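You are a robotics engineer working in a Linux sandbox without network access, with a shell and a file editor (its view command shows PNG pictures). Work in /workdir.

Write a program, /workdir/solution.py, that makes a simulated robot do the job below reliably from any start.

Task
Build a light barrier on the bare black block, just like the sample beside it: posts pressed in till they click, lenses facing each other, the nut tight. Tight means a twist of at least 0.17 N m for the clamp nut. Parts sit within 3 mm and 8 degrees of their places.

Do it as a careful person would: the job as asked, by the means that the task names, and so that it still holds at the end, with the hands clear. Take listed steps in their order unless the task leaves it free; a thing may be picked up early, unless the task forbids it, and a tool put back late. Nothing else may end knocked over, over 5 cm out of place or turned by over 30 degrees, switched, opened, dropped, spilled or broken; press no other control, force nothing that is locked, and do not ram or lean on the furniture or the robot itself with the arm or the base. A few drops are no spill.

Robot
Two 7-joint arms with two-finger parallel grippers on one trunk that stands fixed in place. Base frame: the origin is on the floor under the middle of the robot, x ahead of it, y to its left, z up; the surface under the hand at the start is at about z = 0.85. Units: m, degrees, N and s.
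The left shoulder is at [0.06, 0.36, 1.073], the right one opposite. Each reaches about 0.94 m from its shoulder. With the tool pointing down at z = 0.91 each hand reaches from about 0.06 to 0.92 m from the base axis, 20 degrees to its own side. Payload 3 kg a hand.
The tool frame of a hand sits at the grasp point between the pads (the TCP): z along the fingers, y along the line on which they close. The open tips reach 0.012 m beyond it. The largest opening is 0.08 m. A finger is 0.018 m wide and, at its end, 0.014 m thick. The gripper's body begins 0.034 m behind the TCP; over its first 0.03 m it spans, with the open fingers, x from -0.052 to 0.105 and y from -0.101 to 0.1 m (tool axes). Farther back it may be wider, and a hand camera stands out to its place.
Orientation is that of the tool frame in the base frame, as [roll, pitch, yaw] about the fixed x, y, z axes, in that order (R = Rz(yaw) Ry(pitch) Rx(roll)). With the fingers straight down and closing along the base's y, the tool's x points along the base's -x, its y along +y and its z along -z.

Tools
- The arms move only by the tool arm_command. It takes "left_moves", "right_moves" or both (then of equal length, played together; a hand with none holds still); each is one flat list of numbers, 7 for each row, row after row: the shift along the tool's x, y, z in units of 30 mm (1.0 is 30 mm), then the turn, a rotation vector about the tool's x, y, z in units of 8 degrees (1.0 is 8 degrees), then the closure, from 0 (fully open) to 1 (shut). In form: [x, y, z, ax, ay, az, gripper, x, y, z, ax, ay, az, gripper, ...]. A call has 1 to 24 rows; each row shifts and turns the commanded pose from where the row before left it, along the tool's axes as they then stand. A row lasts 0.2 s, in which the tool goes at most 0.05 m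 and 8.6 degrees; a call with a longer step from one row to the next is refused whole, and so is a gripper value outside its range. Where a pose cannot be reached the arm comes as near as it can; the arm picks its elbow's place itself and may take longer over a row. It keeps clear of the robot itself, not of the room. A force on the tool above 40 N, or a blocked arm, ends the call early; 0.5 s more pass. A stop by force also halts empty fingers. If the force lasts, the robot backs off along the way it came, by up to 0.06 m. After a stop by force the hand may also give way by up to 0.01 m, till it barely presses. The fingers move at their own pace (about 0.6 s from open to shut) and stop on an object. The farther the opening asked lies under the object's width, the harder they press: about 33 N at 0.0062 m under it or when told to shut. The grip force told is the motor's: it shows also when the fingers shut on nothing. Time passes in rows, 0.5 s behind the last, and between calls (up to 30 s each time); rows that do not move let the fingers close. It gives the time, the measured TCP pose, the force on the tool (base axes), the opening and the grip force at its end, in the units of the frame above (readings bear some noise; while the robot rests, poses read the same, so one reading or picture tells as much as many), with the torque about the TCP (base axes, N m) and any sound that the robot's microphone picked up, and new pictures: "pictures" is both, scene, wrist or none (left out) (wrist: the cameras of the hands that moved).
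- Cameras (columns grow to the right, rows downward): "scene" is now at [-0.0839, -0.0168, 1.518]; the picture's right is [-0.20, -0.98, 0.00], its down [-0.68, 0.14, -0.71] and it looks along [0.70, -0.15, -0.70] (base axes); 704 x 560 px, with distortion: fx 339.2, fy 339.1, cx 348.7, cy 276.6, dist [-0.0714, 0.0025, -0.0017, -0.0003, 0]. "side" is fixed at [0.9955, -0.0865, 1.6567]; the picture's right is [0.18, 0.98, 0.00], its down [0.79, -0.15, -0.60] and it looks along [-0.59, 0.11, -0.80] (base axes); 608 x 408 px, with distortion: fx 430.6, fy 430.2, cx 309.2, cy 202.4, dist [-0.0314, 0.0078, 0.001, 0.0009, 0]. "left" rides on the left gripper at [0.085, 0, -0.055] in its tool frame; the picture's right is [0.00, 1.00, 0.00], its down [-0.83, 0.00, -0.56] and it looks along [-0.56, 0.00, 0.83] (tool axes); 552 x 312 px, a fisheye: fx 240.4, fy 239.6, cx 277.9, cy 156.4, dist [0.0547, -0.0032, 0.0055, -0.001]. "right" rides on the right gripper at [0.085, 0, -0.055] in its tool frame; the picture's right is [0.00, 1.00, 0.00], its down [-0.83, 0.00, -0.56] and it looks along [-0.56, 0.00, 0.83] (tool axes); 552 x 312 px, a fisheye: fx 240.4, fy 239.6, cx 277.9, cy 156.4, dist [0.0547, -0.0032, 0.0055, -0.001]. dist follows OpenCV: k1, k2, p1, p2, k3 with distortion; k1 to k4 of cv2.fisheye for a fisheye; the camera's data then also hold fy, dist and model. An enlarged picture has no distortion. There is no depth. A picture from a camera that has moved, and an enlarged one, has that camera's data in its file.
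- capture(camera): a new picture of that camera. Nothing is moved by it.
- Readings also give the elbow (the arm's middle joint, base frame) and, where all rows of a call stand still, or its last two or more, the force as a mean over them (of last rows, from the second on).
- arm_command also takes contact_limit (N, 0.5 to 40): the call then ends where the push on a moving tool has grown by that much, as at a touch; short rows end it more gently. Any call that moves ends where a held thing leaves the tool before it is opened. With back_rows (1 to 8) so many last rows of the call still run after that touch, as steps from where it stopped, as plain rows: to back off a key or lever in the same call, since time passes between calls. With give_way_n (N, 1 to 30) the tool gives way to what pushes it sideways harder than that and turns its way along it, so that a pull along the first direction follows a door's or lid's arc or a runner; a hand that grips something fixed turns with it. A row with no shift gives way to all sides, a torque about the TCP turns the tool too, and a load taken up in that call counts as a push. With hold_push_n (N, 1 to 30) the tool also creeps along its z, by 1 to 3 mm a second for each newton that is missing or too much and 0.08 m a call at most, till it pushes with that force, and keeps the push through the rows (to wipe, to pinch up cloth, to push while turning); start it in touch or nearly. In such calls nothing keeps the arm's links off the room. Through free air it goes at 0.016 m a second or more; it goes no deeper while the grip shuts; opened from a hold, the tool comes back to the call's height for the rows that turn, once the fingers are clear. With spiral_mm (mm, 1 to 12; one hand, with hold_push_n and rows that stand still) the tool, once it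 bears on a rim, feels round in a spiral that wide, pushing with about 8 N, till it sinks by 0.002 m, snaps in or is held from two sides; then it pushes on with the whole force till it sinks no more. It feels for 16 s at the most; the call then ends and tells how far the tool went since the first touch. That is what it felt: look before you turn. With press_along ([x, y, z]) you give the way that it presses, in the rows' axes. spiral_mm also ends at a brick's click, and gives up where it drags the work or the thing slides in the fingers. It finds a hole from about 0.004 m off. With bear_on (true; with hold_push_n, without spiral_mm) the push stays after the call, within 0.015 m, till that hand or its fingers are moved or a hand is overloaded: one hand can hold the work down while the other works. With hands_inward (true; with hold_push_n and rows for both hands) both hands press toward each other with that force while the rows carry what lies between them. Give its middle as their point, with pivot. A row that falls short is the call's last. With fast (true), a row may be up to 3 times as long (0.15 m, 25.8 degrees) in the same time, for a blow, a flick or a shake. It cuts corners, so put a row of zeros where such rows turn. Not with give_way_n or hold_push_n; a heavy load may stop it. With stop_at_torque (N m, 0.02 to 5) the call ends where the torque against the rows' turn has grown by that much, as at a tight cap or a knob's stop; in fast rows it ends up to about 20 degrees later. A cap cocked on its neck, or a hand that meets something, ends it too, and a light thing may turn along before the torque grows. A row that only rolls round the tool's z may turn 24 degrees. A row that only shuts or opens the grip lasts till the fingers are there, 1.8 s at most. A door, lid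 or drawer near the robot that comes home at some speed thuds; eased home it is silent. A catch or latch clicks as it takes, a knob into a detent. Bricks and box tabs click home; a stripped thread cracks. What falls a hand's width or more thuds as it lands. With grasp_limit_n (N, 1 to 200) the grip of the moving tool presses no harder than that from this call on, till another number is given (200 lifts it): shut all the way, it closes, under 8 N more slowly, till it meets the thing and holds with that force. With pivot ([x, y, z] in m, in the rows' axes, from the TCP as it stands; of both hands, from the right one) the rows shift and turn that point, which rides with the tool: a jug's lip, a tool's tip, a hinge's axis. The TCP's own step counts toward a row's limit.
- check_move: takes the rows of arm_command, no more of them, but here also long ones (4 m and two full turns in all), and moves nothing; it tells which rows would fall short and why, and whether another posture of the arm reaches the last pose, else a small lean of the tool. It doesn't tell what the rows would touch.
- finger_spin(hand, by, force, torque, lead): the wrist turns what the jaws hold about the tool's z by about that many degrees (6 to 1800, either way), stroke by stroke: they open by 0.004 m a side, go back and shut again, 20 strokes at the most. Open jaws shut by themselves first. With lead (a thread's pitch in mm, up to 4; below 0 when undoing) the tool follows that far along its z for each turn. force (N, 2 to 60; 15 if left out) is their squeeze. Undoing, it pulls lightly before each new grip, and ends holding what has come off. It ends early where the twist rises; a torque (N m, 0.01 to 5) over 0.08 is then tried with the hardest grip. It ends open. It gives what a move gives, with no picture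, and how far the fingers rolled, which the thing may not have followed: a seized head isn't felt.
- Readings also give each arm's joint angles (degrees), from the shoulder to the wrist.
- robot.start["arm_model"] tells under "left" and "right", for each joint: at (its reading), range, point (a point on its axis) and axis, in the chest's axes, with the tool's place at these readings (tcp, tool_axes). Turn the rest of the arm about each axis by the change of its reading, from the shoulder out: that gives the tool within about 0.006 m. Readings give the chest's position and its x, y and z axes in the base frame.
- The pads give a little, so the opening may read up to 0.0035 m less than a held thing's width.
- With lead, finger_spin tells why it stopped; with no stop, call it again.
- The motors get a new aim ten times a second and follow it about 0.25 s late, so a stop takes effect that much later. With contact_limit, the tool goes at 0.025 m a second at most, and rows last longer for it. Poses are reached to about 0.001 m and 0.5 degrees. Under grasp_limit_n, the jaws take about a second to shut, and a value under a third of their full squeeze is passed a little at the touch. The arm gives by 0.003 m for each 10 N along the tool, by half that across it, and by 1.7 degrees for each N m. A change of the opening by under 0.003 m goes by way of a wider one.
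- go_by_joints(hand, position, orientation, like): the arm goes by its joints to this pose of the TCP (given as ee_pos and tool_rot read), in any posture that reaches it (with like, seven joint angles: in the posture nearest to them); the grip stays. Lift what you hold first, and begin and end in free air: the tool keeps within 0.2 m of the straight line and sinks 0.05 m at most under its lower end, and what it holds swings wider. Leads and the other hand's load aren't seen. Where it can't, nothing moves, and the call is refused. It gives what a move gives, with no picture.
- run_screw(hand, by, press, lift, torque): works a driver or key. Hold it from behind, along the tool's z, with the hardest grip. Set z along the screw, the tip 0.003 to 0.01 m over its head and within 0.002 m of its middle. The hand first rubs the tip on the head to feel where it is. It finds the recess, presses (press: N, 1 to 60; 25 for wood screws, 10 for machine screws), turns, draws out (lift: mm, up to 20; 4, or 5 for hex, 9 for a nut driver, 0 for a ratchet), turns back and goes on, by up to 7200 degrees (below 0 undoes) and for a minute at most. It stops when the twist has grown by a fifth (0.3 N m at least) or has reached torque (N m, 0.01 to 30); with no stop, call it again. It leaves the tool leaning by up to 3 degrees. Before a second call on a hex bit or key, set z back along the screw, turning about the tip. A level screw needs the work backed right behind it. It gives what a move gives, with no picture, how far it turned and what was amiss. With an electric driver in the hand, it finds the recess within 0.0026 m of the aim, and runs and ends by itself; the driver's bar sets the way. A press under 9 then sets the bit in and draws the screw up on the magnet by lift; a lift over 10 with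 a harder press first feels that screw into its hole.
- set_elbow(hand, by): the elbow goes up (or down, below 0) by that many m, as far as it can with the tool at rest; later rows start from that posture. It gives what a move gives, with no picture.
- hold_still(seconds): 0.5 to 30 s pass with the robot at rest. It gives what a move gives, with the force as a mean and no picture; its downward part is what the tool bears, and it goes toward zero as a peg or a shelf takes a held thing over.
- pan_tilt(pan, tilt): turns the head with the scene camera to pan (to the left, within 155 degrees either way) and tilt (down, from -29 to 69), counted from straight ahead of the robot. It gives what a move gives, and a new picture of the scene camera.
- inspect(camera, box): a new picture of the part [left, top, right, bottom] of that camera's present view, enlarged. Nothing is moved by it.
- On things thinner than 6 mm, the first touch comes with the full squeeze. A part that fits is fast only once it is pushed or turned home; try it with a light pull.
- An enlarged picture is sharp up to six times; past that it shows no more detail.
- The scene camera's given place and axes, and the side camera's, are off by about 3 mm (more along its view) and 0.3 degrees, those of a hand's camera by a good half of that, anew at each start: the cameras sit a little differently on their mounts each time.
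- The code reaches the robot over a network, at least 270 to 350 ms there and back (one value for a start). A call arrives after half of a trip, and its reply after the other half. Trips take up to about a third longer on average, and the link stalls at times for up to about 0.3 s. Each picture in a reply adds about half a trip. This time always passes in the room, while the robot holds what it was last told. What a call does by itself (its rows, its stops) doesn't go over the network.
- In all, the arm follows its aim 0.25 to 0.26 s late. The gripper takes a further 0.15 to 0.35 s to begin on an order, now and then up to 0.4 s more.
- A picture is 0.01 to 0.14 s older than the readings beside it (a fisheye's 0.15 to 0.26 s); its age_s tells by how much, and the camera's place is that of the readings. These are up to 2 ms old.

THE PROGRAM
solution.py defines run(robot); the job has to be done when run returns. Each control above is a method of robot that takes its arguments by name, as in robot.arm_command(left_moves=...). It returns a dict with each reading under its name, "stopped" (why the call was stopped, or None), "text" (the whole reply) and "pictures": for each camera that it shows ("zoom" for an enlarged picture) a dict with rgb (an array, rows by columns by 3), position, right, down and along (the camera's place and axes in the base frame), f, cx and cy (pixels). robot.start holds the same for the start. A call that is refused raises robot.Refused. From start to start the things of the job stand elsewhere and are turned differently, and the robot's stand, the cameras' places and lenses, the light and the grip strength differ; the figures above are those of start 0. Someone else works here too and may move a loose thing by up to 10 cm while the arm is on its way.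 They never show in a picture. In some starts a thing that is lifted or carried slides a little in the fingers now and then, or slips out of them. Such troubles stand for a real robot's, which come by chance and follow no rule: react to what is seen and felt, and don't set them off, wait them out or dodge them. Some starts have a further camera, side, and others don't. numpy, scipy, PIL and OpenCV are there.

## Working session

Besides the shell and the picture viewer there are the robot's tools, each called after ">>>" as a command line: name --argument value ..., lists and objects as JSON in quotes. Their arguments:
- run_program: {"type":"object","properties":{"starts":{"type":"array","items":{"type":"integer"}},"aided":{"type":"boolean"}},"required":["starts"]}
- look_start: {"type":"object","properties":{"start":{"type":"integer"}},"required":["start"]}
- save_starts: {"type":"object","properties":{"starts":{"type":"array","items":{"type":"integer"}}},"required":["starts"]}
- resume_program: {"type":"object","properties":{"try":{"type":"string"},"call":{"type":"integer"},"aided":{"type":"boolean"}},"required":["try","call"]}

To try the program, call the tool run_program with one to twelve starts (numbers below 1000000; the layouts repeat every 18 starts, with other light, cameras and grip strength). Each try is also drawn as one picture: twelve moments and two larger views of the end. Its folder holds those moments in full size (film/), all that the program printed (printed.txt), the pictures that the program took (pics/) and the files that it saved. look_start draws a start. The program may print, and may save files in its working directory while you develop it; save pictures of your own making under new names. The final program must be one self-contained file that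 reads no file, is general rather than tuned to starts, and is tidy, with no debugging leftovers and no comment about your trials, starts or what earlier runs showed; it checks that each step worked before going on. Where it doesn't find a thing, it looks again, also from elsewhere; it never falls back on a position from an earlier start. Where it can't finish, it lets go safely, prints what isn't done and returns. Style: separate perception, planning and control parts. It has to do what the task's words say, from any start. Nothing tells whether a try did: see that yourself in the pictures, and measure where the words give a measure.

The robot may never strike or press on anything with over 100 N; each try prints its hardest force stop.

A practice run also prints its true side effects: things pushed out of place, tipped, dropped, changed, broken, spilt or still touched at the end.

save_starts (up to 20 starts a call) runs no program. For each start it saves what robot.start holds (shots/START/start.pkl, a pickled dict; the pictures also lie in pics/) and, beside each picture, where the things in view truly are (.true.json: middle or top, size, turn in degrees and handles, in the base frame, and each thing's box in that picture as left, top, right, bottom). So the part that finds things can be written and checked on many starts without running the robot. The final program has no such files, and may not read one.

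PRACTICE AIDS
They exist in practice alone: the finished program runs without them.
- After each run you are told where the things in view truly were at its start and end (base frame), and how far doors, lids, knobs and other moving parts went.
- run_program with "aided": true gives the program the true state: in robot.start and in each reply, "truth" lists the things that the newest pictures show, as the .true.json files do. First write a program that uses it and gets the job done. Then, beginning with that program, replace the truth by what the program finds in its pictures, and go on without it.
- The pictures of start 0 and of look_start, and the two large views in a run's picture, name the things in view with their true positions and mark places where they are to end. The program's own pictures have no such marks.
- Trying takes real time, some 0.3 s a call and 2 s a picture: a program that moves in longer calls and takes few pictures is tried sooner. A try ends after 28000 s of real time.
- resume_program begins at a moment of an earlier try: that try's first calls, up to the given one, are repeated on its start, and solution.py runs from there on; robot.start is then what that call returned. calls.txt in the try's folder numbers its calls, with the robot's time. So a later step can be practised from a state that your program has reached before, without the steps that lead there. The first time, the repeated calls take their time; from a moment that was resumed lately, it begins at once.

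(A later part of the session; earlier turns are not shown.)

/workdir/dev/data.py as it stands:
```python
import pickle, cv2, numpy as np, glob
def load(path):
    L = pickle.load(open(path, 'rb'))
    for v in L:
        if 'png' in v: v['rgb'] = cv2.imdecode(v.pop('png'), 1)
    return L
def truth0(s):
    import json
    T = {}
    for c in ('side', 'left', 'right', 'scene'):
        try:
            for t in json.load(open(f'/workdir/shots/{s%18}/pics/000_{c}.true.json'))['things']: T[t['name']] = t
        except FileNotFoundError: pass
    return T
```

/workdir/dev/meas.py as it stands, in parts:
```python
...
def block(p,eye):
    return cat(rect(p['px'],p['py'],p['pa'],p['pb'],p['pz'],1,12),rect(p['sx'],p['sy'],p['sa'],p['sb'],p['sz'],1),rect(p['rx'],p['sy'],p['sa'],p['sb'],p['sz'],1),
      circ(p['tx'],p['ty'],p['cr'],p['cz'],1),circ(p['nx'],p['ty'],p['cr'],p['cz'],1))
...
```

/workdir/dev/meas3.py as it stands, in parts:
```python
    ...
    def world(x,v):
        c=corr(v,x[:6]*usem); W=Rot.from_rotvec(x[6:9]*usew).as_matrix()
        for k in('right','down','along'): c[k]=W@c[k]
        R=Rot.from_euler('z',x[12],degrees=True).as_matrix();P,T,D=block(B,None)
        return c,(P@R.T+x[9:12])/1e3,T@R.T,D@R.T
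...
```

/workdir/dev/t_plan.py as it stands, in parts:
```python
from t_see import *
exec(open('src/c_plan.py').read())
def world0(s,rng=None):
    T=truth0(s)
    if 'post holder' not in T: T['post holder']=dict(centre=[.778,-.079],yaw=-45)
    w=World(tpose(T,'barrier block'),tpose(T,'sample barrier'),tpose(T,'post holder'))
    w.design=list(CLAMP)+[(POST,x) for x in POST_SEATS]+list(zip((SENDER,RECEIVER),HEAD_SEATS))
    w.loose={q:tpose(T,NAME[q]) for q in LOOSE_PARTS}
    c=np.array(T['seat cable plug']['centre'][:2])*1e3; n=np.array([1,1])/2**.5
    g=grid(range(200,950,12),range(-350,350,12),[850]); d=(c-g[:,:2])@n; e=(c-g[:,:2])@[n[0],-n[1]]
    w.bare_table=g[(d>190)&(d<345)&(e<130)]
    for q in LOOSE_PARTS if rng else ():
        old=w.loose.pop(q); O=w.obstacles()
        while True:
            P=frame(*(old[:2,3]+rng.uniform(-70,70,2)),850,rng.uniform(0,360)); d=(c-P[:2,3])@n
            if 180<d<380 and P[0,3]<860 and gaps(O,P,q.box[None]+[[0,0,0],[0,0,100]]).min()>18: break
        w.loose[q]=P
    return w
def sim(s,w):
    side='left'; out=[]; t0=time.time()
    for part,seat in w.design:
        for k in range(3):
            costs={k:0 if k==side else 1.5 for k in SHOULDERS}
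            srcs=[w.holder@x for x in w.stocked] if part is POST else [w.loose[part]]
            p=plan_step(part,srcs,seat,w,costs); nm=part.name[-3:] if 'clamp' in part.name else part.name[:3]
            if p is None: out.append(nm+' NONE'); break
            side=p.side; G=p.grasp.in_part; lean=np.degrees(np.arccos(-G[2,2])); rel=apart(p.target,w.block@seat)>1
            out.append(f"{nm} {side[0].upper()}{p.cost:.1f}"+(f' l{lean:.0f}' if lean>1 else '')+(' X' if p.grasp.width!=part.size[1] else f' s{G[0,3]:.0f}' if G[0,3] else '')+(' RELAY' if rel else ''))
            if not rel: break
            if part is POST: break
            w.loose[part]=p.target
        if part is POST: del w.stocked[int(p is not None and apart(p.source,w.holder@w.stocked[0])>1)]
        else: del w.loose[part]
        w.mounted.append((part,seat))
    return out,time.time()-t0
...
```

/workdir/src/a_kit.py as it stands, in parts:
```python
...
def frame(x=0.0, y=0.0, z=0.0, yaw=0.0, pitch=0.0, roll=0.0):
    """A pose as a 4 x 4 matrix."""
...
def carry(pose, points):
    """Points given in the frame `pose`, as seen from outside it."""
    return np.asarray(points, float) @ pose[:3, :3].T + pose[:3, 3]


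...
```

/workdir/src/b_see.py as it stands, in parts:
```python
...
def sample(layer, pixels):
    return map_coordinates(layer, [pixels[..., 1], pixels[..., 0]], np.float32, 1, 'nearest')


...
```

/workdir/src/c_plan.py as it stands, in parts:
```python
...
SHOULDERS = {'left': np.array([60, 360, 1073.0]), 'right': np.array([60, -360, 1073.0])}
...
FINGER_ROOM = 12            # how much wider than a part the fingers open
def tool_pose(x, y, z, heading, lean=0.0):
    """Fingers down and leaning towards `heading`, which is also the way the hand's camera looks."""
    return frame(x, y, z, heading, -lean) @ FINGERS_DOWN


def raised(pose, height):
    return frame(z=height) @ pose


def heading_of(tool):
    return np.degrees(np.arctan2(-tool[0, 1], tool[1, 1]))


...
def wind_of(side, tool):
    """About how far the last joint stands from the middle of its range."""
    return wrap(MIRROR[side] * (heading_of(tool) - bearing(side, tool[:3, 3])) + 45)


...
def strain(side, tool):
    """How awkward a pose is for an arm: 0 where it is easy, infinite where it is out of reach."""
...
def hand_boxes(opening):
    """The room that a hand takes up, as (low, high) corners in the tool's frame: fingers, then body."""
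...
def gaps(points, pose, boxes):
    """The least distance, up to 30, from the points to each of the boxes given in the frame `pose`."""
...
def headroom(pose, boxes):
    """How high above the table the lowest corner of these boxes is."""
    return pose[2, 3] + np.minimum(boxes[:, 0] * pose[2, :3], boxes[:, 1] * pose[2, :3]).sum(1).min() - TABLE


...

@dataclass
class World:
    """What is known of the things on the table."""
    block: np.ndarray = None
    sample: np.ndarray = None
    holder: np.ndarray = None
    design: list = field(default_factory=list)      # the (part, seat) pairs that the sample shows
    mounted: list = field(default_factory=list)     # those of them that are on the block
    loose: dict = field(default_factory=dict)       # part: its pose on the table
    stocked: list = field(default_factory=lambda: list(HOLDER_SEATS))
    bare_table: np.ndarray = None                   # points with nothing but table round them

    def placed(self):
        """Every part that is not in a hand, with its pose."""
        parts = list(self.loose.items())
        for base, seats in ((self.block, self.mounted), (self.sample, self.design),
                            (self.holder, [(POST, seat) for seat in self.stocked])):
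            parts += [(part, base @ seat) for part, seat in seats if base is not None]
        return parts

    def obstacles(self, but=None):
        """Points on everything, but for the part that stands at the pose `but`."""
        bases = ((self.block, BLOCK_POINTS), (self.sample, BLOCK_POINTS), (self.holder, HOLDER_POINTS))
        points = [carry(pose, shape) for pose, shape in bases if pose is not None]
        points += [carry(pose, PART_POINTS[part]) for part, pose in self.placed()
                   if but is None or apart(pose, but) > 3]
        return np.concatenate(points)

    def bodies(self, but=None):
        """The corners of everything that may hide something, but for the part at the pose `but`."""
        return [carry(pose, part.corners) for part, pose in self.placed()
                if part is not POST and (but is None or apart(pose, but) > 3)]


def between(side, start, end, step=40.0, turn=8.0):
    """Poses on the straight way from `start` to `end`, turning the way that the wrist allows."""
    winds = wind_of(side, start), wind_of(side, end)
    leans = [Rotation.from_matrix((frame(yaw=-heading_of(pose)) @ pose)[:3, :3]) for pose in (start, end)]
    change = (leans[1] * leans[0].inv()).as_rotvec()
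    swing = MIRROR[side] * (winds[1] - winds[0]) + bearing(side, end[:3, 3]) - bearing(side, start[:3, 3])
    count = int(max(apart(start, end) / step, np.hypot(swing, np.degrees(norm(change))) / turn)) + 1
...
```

View /workdir/pics/a.png

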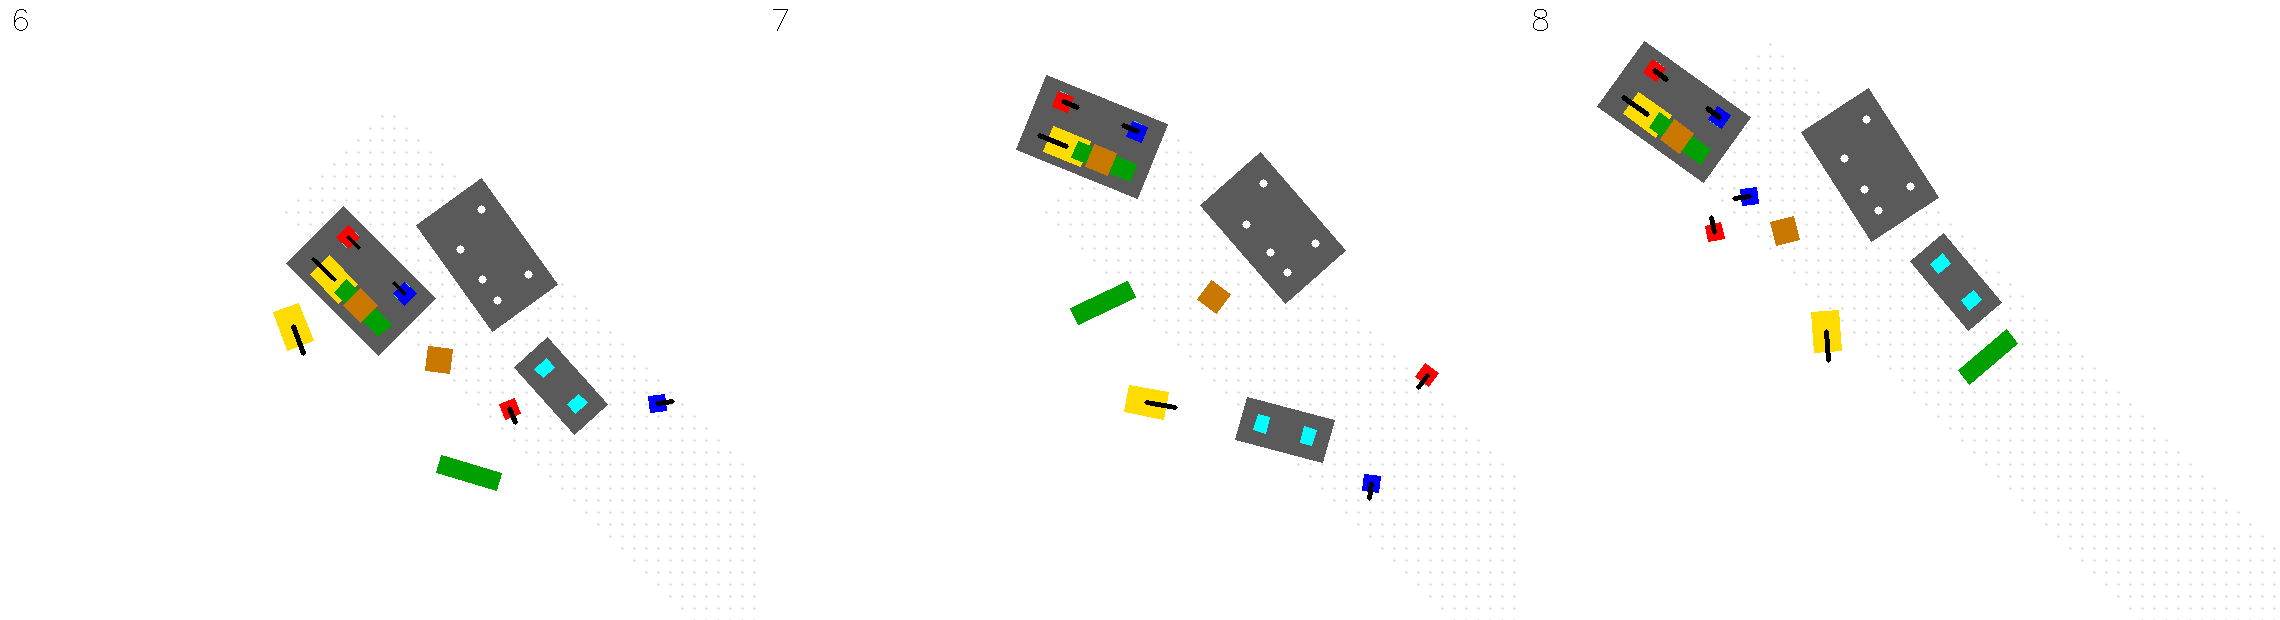

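```bash
cd /workdir && ls runs; for r in 011 012; do echo == $r; cut -c1-200 runs/${r}_start0/printed.txt | tail -32; done; sed -n 1,50p dev/ex5.py | cut -c1-170; python3 - <<'E'
import sys; sys.path.insert(0,'dev')
from t_see import *
L=load('runs/013_start1/log.pkl')
for v in L[4:9]:
    print(v['tag'],v['rgb'].shape,v['f'],v['cx'],v['cy'],(v['R'].T@v['along']).round(4),(v['R'].T@v['right']).round(4))
v=L[1]; print(v['rgb'].shape,v['f'],v['cx'],v['cy'],v['along'],L[0]['along'],[k for k in v])
E
```

```text
002_start0
003_start0
004_start0
005_start0
006_start0
007_start0
008_start0
009_start0
010_start0
011_start0
012_start0
013_start1
013_start2
013_start3
013_start4
013_start5
013_start6
014_start1
== 011
step 244.0 111.9 [ 1.3  0.  -0.5] [-0.04  0.06  0.19] 32.2 0.0227 [-136.0, -72.0]  None []
step 246.4 107.7 [-0.3  0.4  0.7] [0.   0.05 0.14] 33.0 0.023 [-136.0, -73.0]  None []
step 248.8 103.8 [ 0.5 -0.4  0.3] [0.01 0.03 0.15] 33.0 0.023 [-136.0, -73.0]  None []
step 251.1 99.6 [-0.6 -0.1  0.3] [-0.01  0.03  0.01] 32.4 0.0229 [-136.0, -73.0]  None []
step 253.5 95.8 [ 0.6  0.3 -0.8] [0.   0.01 0.03] 33.0 0.0226 [-136.0, -73.0]  None []
step 256.0 92.1 [-0.3  0.3  2.1] [0.04 0.02 0.06] 33.2 0.0225 [-136.0, -73.0]  None []
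step 258.4 88.3 [-1.5  0.9  1.5] [-0.03 -0.05  0.19] 33.1 0.0226 [-136.0, -73.0]  None []
step 260.7 83.9 [-1.9  1.2  1.4] [-0.01  0.03  0.21] 33.0 0.0227 [-136.0, -74.0]  None []
stop 265.5 56.8 [-0.9 -0.2  0.3] [-0.03 -0.02 -0.01] 32.4 0.0228 [-136.0, -74.0] stopped in row 15 (left hand): the torque grew by the amount None []
regrip 269.0 56.9 [-0.1  0.4  0.2] [0.03 0.02 0.01] 33.2 0.0227 [-136.0, -74.0]  None []
stop 270.7 56.2 [0.4 0.1 0.3] [0.   0.01 0.04] 33.3 0.0227 [-136.0, -74.0] stopped in row 2 (left hand): the torque grew by the amount  None []
spin 277.1 15.9 [-1.   0.1  0.1] [ 0.03  0.02 -0.01] 0.1 0.0367 [-136.0, -74.0]  None ['fingers rolled: 40.0']
['stopped', 'text', 't', 'left_ee_pos', 'left_tool_rot', 'left_ft_force', 'left_mean force', 'left_wrist_torque', 'left_grip_width', 'left_grasp_force', 'left_joint angles', 'left_elbow', 'right_ee_po
== 012
lim 0.2 step 1 from 115.8 114.4 0.01 0.0229 [-136.0, -72.0] stopped in row 3 ( []
lim 0.3 step 1 from 114.5 94.8 0.06 0.0224 [-136.0, -73.0]  []
lim 0.3 step 1 from 94.7 89.1 0.02 0.0228 [-136.0, -73.0] stopped in row 7 ( []
lim 0.4 step 2 from 89.2 49.6 0.17 0.0231 [-136.0, -75.0]  []
lim 0.5 step 2 from 49.0 9.2 0.07 0.023 [-136.0, -75.0]  []
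lim 0.6 step 8 from 9.2 -54.8 0.06 0.0226 [-136.0, -76.0]  []
lim 0.3 step -1 from -54.9 -43.2 -0.15 0.0233 [-136.0, -75.0]  []
lim 0.2 step -1 from -43.0 -30.8 0.0 0.0227 [-136.0, -74.0]  []
lim 0.15 step -1 from -30.8 -29.7 0.2 0.0225 [-136.0, -74.0] stopped in row 3 ( []
lim 0.1 step -1 from -29.9 -29.1 0.09 0.0227 [-136.0, -74.0] stopped in row 3 ( []
lim 0.1 step -1 from -29.4 -29.2 0.08 0.0225 [-136.0, -74.0] stopped in row 2 ( []
lim 0.1 step 1 from -29.2 -29.5 -0.03 0.0223 [-136.0, -74.0] stopped in row 2 ( []
lim 0.17 step 1 from -29.4 -30.1 -0.09 0.0228 [-136.0, -74.0] stopped in row 3 ( []
lim 0.17 step 1 from -30.0 -30.6 -0.11 0.0224 [-136.0, -74.0] stopped in row 3 ( []
lim 0.25 step 1 from -30.6 -31.5 -0.09 0.0228 [-136.0, -74.0] stopped in row 3 ( []
lim 0.25 step 1 from -31.5 -31.9 -0.07 0.0226 [-136.0, -74.0] stopped in row 3 ( []
lim 0.33 step 1 from -31.8 -32.9 0.04 0.0226 [-136.0, -75.0] stopped in row 3 ( []

def run(robot):
    T = {}
    for t in robot.start['truth']:
        if 'yaw' in t: T.setdefault(t['name'], t)
    rng = np.random.default_rng(int(abs(robot.start['left_ee_pos'][0]) * 1e4))
    log = []
    def keep(tag, r, cam, arm=None):
        v = dict(r['pictures'][cam]); v['tag'] = tag
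        ok, buf = cv2.imencode('.png', v.pop('rgb')); v['png'] = buf
        if arm: v['p'], v['R'] = arm.p.copy(), arm.R.copy()
        v['truth'] = r.get('truth'); log.append(v)
    L, Rr = Arm(robot, 'left'), Arm(robot, 'right')
    keep('scene', robot.pan_tilt(pan=0, tilt=49), 'scene')
    keep('scenezoom', robot.inspect(camera='scene', box=[190, 160, 510, 400]), 'zoom')
    Rr.move(np.array([0.36, -0.45, 1.15]), down(0))
    L.move(np.array([0.48, 0.04, 1.12]), down(-20))
    keep('over', robot.capture(camera='left'), 'left', L)
    keep('overzoom', robot.inspect(camera='left', box=[110, 0, 446, 312]), 'zoom', L)
    S = np.array([0.06, 0.36])
    def view(tag, P, yaw, half, z=0.97):
        P = np.array(P); d = P[:2] - S; b = np.degrees(np.arctan2(d[1], d[0]))
        p = P[:2] + rng.uniform(-0.006, 0.006, 2)
        if np.linalg.norm(d) > 0.76:
            p = S + d / np.linalg.norm(d) * 0.76; yaw = rng.uniform(-30, 30)
        L.move(up(p, max(z, L.p[2]) if np.linalg.norm(p - L.p[:2]) > 0.05 and L.p[2] < 1.05 else z), down(b + yaw), step=0.045, turn=8.5)
        L.still(1)
        keep(tag, L.zoom(P, half), 'zoom', L)
        print(tag, L.r['t'], L.r['stopped'], np.round(L.q))
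    B = T['barrier block']['centre']
    view('sample barrier', T['sample barrier']['centre'], -40, 125, 1.0)
    view('barrier block', B, -130, 120, 0.98); view('barrier block', B, -40, 120, 0.98); view('barrier block', B, 50, 120, 0.98)
    H = T['post holder']['centre'] if 'post holder' in T else [0.778, -0.079, 0.86]
    view('post holder', H, 40, 90); view('post holder', H, -40, 90)
    for n in ('sender head', 'receiver head', 'clamp nut', 'fibre amplifier', 'clamp strap'):
        view(n, T[n]['centre'], rng.uniform(-100, 30), 70)
    pickle.dump(log, open('log.pkl', 'wb'))
sample barrier (552, 552, 3) 432.6 251.9 331.2 [-0.56  0.    0.83] [-0.  1. -0.]
barrier block (552, 552, 3) 446.9 259.4 367.7 [-0.56  0.    0.83] [-0.  1. -0.]
barrier block (552, 552, 3) 464.3 278.3 314.0 [-0.56  0.    0.83] [-0.  1. -0.]
barrier block (552, 552, 3) 463.4 283.7 316.7 [-0.56 -0.    0.83] [-0.  1.  0.]
post holder (552, 552, 3) 647.7 282.2 400.0 [-0.56 -0.    0.83] [-0.  1.  0.]
(563, 704, 3) 852.5 348.9 273.2 [ 0.66 -0.   -0.75] [ 0.66 -0.   -0.75] ['position', 'right', 'down', 'along', 'f', 'cx', 'cy', 'age_s', 'tag', 'truth', 'rgb']
```

```bash
cd /workdir && python3 - <<'E'
s=open('src/c_plan.py').read()
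s=s[:s.index("@dataclass\nclass Grasp:")]
s+='''@dataclass
class Grasp:
    in_part: np.ndarray     # the tool's pose in the part's frame
    width: float
    cost: float
    square: bool            # the pads lie flat on the part, so that it can be placed exactly


# For each part: how high above its underside the fingertips may stay, how far off its middle they
# may hold it, and the cost of closing them along its x instead of its y.
HOLDS = {
    AMPLIFIER: ((8, 11), (0, -9, 9), 4),
    STRAP: ((1.5, 4), (0, -10, 10, -20, 20), 6),
    NUT: ((3, 8), (0,), 0),
    SENDER: ((4, 10), (0,), 7),
    RECEIVER: ((4, 10), (0,), 7),
    POST: ((32, 40), (0,), 1),
}
LEANS = (0, 8, -8, 15, -15, 22, -22, 30, -30, 38, -38, 45, -45)


def grasps_of(part):
    """The ways to hold a part, the plainest first. Skew ones only serve to fetch it out of a corner."""
    levels, shifts, crosswise_cost = HOLDS[part]
    length, width, _ = part.size
    low, high = part.box[:, 0]
    ways = [(turn, shift, width, abs(shift) / 8, True)
            for turn in (range(0, 360, 15) if part is NUT else (0, 180)) for shift in shifts]
    if part is not NUT:
        ways += [(turn, (low + high) / 2, high - low, crosswise_cost, part in (POST, STRAP)) for turn in (90, 270)]
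    if part not in (NUT, POST):
        for turn, skew in itertools.product((0, 180), (-35, -20, 20, 35)):
            cos, sin = np.cos(np.radians(skew)), abs(np.sin(np.radians(skew)))
            across = min(width * cos + length * sin, (width + 18 * sin) / cos)
            ways.append((turn + skew, 0, across, 4 + abs(skew) / 10, False))
    grasps = []
    for (turn, shift, across, cost, square), level, lean in itertools.product(ways, levels, LEANS):
        height = level + 12 * np.cos(np.radians(lean)) + 9 * abs(np.sin(np.radians(lean)))
        cost += (abs(lean) + 5 * bool(lean)) / 8 + 1.2 * (level > levels[0])
        grasps.append(Grasp(tool_pose(shift, 0, height, turn, lean), across, cost, square))
    return sorted(grasps, key=lambda grasp: grasp.cost)


GRASPS = {part: grasps_of(part) for part in HOLDS}


def awkwardness(side, tool, width, obstacles, margin):
    """How awkward it is to come down to this pose round a part; infinite if it cannot be done."""
    cost = max(strain(side, tool), strain(side, raised(tool, max(TABLE + 125 - tool[2, 3], 0))))
    boxes = hand_boxes(width + FINGER_ROOM)
    if cost == np.inf or headroom(tool, boxes[:4]) < 0.5 or headroom(tool, boxes[4:]) < 6:
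        return np.inf
    for height in (0, 15, 30, 50) if tool[2, 2] > -0.999 else (0,):
        room = gaps(obstacles, raised(tool, height), boxes)
        fingers, body = room[:4].min(), room[4:].min()
        if fingers < margin or body < 3.5:
            return np.inf
        if height == 0:
            cost += max(10 - body, 0) / 3 + max(2 * margin - fingers, 0) / 2
    return cost


@dataclass
class Transfer:
    side: str
    grasp: Grasp
    source: np.ndarray
    target: np.ndarray
    cost: float


def possible_holds(pose, grasps, obstacles, side_costs, margin):
    """Yields (side, grasp, cost) for each way to have the fingers round a part at `pose`."""
    for grasp, (side, side_cost) in itertools.product(grasps, side_costs.items()):
        cost = side_cost + grasp.cost + awkwardness(side, pose @ grasp.in_part, grasp.width, obstacles, margin)
        if cost < np.inf:
            yield side, grasp, cost


def best_transfer(source, holds, targets, obstacles):
    """The easiest way to take a part from `source` to one of `targets` with one of the holds, or None."""
    best = Transfer(None, None, source, None, np.inf)
    for side, grasp, cost in holds:
        if grasp.cost >= best.cost:
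            break
        for target in targets if cost < best.cost else ():
            place = target @ grasp.in_part
            total = (cost + awkwardness(side, place, grasp.width, obstacles, 1.2)
                     + abs(wind_of(side, place) - wind_of(side, source @ grasp.in_part)) / 400)
            if total < best.cost:
                best = Transfer(side, grasp, source, target, total)
    return best if best.side else None


def alike(part, pose):
    """The poses that put a part in the same place."""
    turns = {NUT: range(0, 360, 45), POST: (0, 180)}.get(part, (0,))
    return [pose @ frame(yaw=turn) for turn in turns]


def free_spots(world, obstacles, near):
    """Bare places on the table, some way apart, the nearest first."""
    chosen = []
    for spot in world.bare_table[np.argsort(norm(world.bare_table - near, axis=1))]:
        if all(norm(spot - other) > 30 for other in chosen) and norm(obstacles[:, :2] - spot[:2], axis=1).min() > 42:
            chosen.append(spot)
            yield spot


def plan_relay(part, source, seat, world, side_costs):
    """A transfer to a bare place from where a second one takes the part to its seat, or None.

    Its cost is that of both.
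    """
    obstacles = world.obstacles(but=source)
    square = [grasp for grasp in GRASPS[part] if grasp.square]
    picks = list(itertools.islice(possible_holds(source, GRASPS[part], obstacles, side_costs, 3), 12))
    placings = list(itertools.islice(possible_holds(seat, square, obstacles, side_costs, 1.2), 8))
    if not picks or not placings:
        return None
    least = sum(min(hold[2] for hold in holds) for holds in (picks, placings))
    relays = []
    for spot in itertools.islice(free_spots(world, obstacles, (source[:3, 3] + seat[:3, 3]) / 2), 20):
        for yaw in range(0, 360, 30):
            first = best_transfer(source, picks, [frame(*spot, yaw)], obstacles)
            second = first and best_transfer(seat, placings, [first.target], obstacles)
            if second:
                first.cost += second.cost
                relays.append(first)
        if any(relay.cost < least + 1 for relay in relays):
            break
    return min(relays, key=lambda relay: relay.cost, default=None)


def plan_step(part, sources, seat, world, side_costs):
    """The next transfer that brings a part from one of the sources towards its seat, or None."""
    square = [grasp for grasp in GRASPS[part] if grasp.square]
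    options = []
    for source in sources:
        obstacles = world.obstacles(but=source)
        picks = possible_holds(source, square, obstacles, side_costs, 3)
        options.append(best_transfer(source, picks, alike(part, seat), obstacles))
    best = min(filter(None, options), key=lambda transfer: transfer.cost, default=None)
    if part is not POST and (best is None or best.cost > 6.5):
        relay = plan_relay(part, sources[0], seat, world, side_costs)
        if relay and (best is None or relay.cost + 2 < best.cost):
            return relay
    return best
'''
open('src/c_plan.py','w').write(s)
t=open('dev/t_plan.py').read()
t=t.replace("plan_step(part,srcs,seat,w,costs)","plan_step(part,srcs,w.block@seat,w,costs)")
t=t.replace("    for q in LOOSE_PARTS if rng","""    hull=cv2.convexHull(np.float32([P[:2,3] for P in [w.block,w.sample,w.holder,*w.loose.values()]]))
    w.bare_table=np.array([p for p,dd in zip(g,d) if dd<345 and cv2.pointPolygonTest(hull,(float(p[0]),float(p[1])),True)>-25])
    for q in LOOSE_PARTS if rng""")
open('dev/t_plan.py','w').write(t)
E
timeout 280 python3 dev/t_plan.py & (timeout 550 python3 dev/t_plan.py 54 > /tmp/rand.txt); wait; cat /tmp/rand.txt
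```

```text
0 amp L0.6 | rap L0.3 | nut L0.0 | pos L0.2 | pos L1.5 | sen L2.0 l8 | rec R1.5 0.4s
1 amp L0.6 | rap R2.4 | nut R0.0 | pos R0.1 | pos R1.1 | sen R0.0 | rec R7.3 X RELAY | rec R0.2 2.5s
2 amp L2.4 s9 | rap L0.2 | nut L0.1 | pos L1.2 | pos L0.2 | sen L0.2 | rec L3.7 l22 RELAY | rec L0.2 3.9s
3 amp L0.4 | rap L0.3 | nut L0.0 | pos L0.0 | pos L0.2 | sen R1.8 | rec R0.3 0.3s
4 amp L8.2 X RELAY | amp L3.3 l15 | rap R5.1 s-20 | nut R0.1 | pos R0.3 | pos R1.3 | sen R0.5 | rec R1.9 l8 2.6s
5 amp L1.2 s9 | rap R2.5 | nut R0.0 | pos R0.1 | pos R0.3 | sen R0.1 | rec R1.6 0.4s
6 amp NONE | rap L2.0 l8 | nut R5.4 l8 | pos R1.6 | pos R1.5 | sen R4.1 l8 | rec R5.8 l15 6.7s
7 amp L1.4 s9 | rap L0.2 | nut L0.7 | pos L1.1 | pos R5.5 l15 X | sen R14.1 l22 X RELAY | sen L1.7 | rec R2.5 RELAY | rec L1.7 6.8s
8 amp L0.9 RELAY | amp L0.6 | rap L3.6 s20 | nut L0.1 | pos L0.0 | pos L0.2 | sen R1.9 RELAY | sen R0.6 | rec R8.3 X RELAY | rec R0.2 7.8s
9 amp L1.2 s9 | rap L7.6 X | nut L0.1 | pos L0.1 | pos L3.6 l8 | sen L4.3 l15 | rec L0.3 RELAY | rec L0.2 8.2s
10 amp L7.2 l45 | rap L1.9 s10 | nut L0.1 | pos L0.4 | pos R2.0 | sen R2.1 | rec R0.9 2.3s
11 amp L0.4 | rap R2.3 | nut R0.0 | pos R0.0 | pos R0.2 | sen R3.5 l22 | rec R0.1 0.5s
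12 amp L0.5 | rap L4.2 s20 | nut L1.6 l8 | pos L1.3 | pos L0.3 | sen L0.0 | rec L4.4 l15 1.6s
13 amp L0.5 | rap L0.8 | nut L0.3 | pos L1.1 | pos L0.3 | sen L3.8 l8 | rec L0.1 0.6s
14 amp L0.6 | rap L0.2 | nut L2.5 | pos L1.2 | pos L0.9 | sen R1.7 | rec R3.7 l15 1.4s
15 amp L8.0 l22 s9 | rap L2.3 | nut L0.1 | pos L0.0 | pos L0.2 | sen L1.4 | rec L4.9 l30 1.4s
16 amp L8.8 l30 s-9 | rap R3.1 s10 | nut R0.0 | pos R0.2 | pos R0.4 | sen R0.1 | rec R1.0 3.6s
17 amp L0.5 | rap L1.1 | nut L2.1 | pos R1.8 | pos R2.0 | sen R8.0 X RELAY | sen R0.3 | rec R1.3 7.5s/workdir/dev/t_plan.py:29: RuntimeWarning: invalid value encountered in arccos
  side=p.side; G=p.grasp.in_part; lean=np.degrees(np.arccos(-G[2,2])); rel=apart(p.target,w.block@seat)>1
```

```bash
cd /workdir && cat > dev/t5.py <<'E'
from t_plan import *
for s in (6,10,16,15):
    w=world0(s); src=w.loose[AMPLIFIER]; O=w.obstacles(but=src); seat=w.block@AMPLIFIER_SEAT
    print(s,'sample heads in seat frame',[carry(inv(seat),(w.sample@h)[:3,3]).round() for h in HEAD_SEATS+(NUT_SEAT,)])
    res=[]
    for g in GRASPS[AMPLIFIER]:
        if not g.square: continue
        T=seat@g.in_part; r=gaps(O,T,hand_boxes(g.width+FINGER_ROOM))
        res.append((min(r[:4].min()+2.3,r[4:].min()),round(heading_of(g.in_part)),round(np.degrees(np.arcsin(np.clip(T[:3,2]@frame(yaw=heading_of(T))[:3,0],-1,1)))),g.in_part[:3,3].round(),r.round(),[strain(k,T) for k in SHOULDERS]))
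    res.sort(key=lambda x:-x[0])
    for r in res[:3]: print('  ',r)
    print('  picks',[(k,round(c,1),g.square) for k,g,c in itertools.islice(possible_holds(src,GRASPS[AMPLIFIER],O,{'left':0,'right':0},3),5)])
E
timeout 200 python3 dev/t5.py
```

```text
6 sample heads in seat frame [array([-76., -84.,  52.]), array([  3., -71.,  52.]), array([ -13., -114.,   27.])]
   (np.float64(0.5409644833564258), 0, -38, array([ 9.,  0., 26.]), array([ 6., 17.,  6., 17.,  2., 22.,  1., 30., 30., 30.]), [np.float64(1.1818712906849487), np.float64(0.5010065420739978)])
   (np.float64(0.0), 0, 0, array([ 0.,  0., 20.]), array([ 2., 21.,  4., 17.,  0.,  8., 18., 30., 30., 30.]), [0.0, np.float64(0.535995620542451)])
   (np.float64(0.0), 180, 0, array([ 0.,  0., 20.]), array([ 4., 17.,  2., 21.,  0.,  8., 30., 25., 30., 30.]), [inf, 0.0])
  picks [('left', np.float64(6.6), False), ('right', np.float64(6.6), False), ('left', 6.5, False), ('right', 6.5, False), ('left', np.float64(7.8), False)]
10 sample heads in seat frame [array([  22., -169.,   52.]), array([  8., -90.,  52.]), array([  51., -106.,   27.])]
   (np.float64(8.43837546786359), 0, 45, array([ 0.,  0., 26.]), array([ 6., 16.,  6., 19.,  8., 26., 30., 25., 30., 30.]), [0.0, inf])
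   (np.float64(8.43837546786359), 180, -45, array([ 0.,  0., 26.]), array([ 6., 19.,  6., 16.,  8., 26., 24., 30., 30., 30.]), [0.0, inf])
   (np.float64(6.536539352716895), 0, 45, array([ 0.,  0., 23.]), array([ 4., 13.,  4., 16.,  8., 24., 30., 25., 30., 30.]), [0.0, inf])
  picks [('left', np.float64(0.6), True), ('right', 0.0, True), ('left', 0.0, True), ('left', np.float64(1.8), True), ('right', 1.1, True)]
16 sample heads in seat frame [array([   8., -190.,   52.]), array([  11., -111.,   52.]), array([  50., -135.,   27.])]
   (np.float64(8.541444143785963), 0, 45, array([ 0.,  0., 26.]), array([ 6., 16.,  6., 19., 13., 15., 30., 25., 30., 30.]), [0.0, np.float64(1.7264989836633573)])
   (np.float64(8.54144414378596), 180, -45, array([ 0.,  0., 26.]), array([ 6., 19.,  6., 16., 13., 15., 24., 30., 30., 30.]), [0.0, np.float64(1.2740077750452337)])
   (np.float64(7.809604401133767), 0, 38, array([ 0.,  0., 26.]), array([ 6., 18.,  6., 21.,  8., 20., 30., 30., 30., 30.]), [0.0, np.float64(0.7091557665957839)])
  picks [('left', np.float64(7.6), False), ('right', np.float64(6.8), False), ('left', np.float64(7.7), False), ('right', np.float64(6.9), False), ('left', np.float64(6.6), False)]
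15 sample heads in seat frame [array([-192.,   10.,   52.]), array([-117.,  -16.,   52.]), array([-152.,  -46.,   27.])]
   (np.float64(8.492996342606881), 180, -30, array([ 9.,  0., 26.]), array([ 6., 23.,  6., 21., 30., 30., 24., 30., 30., 14.]), [inf, 0.0])
   (np.float64(8.437986753918633), 180, -30, array([ 0.,  0., 26.]), array([ 6., 23.,  6., 20., 30., 30., 16., 30., 30., 12.]), [inf, 0.0])
   (np.float64(8.42739829135876), 180, -8, array([ 9.,  0., 24.]), array([ 6., 23.,  6., 23., 24., 30., 30., 30., 30., 30.]), [np.float64(1.0494403816265674), 0.0])
  picks [('left', np.float64(4.6), False), ('right', np.float64(4.6), False), ('right', np.float64(5.9), True), ('left', np.float64(5.9), True), ('left', np.float64(5.8), False)]
```

```bash
cd /workdir && sed -i 's/AMPLIFIER: ((8, 11), (0, -9, 9), 4)/AMPLIFIER: ((8, 11), (0, -8, 8, -15, 15), 4)/' src/c_plan.py && timeout 200 python3 dev/t5.py | grep -v picks | sed 's/np.float64//g' | head -8
```

```text
6 sample heads in seat frame [array([-76., -84.,  52.]), array([  3., -71.,  52.]), array([ -13., -114.,   27.])]
   ((4.234933335310394), 0, -38, array([15.,  0., 26.]), array([ 6., 16.,  6., 17.,  8., 25.,  4., 30., 30., 29.]), [inf, (0.47767967855607196)])
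   ((2.05504164604261), 0, -30, array([15.,  0., 23.]), array([ 4., 16.,  4., 17.,  2., 19.,  7., 30., 30., 30.]), [(0.3118336412634926), (0.47767967855607196)])
   ((1.8709010744902272), 0, -38, array([15.,  0., 23.]), array([ 4., 16.,  4., 16.,  7., 23.,  2., 30., 30., 26.]), [inf, (0.47767967855607196)])
10 sample heads in seat frame [array([  22., -169.,   52.]), array([  8., -90.,  52.]), array([  51., -106.,   27.])]
   ((8.43837546786359), 0, 45, array([ 0.,  0., 26.]), array([ 6., 16.,  6., 19.,  8., 26., 30., 25., 30., 30.]), [0.0, inf])
   ((8.43837546786359), 180, -45, array([ 0.,  0., 26.]), array([ 6., 19.,  6., 16.,  8., 26., 24., 30., 30., 30.]), [0.0, inf])
   ((7.158757210636064), 0, 45, array([-8.,  0., 26.]), array([ 5., 16.,  6., 19., 16., 30., 30., 30., 30., 30.]), [0.0, inf])
```

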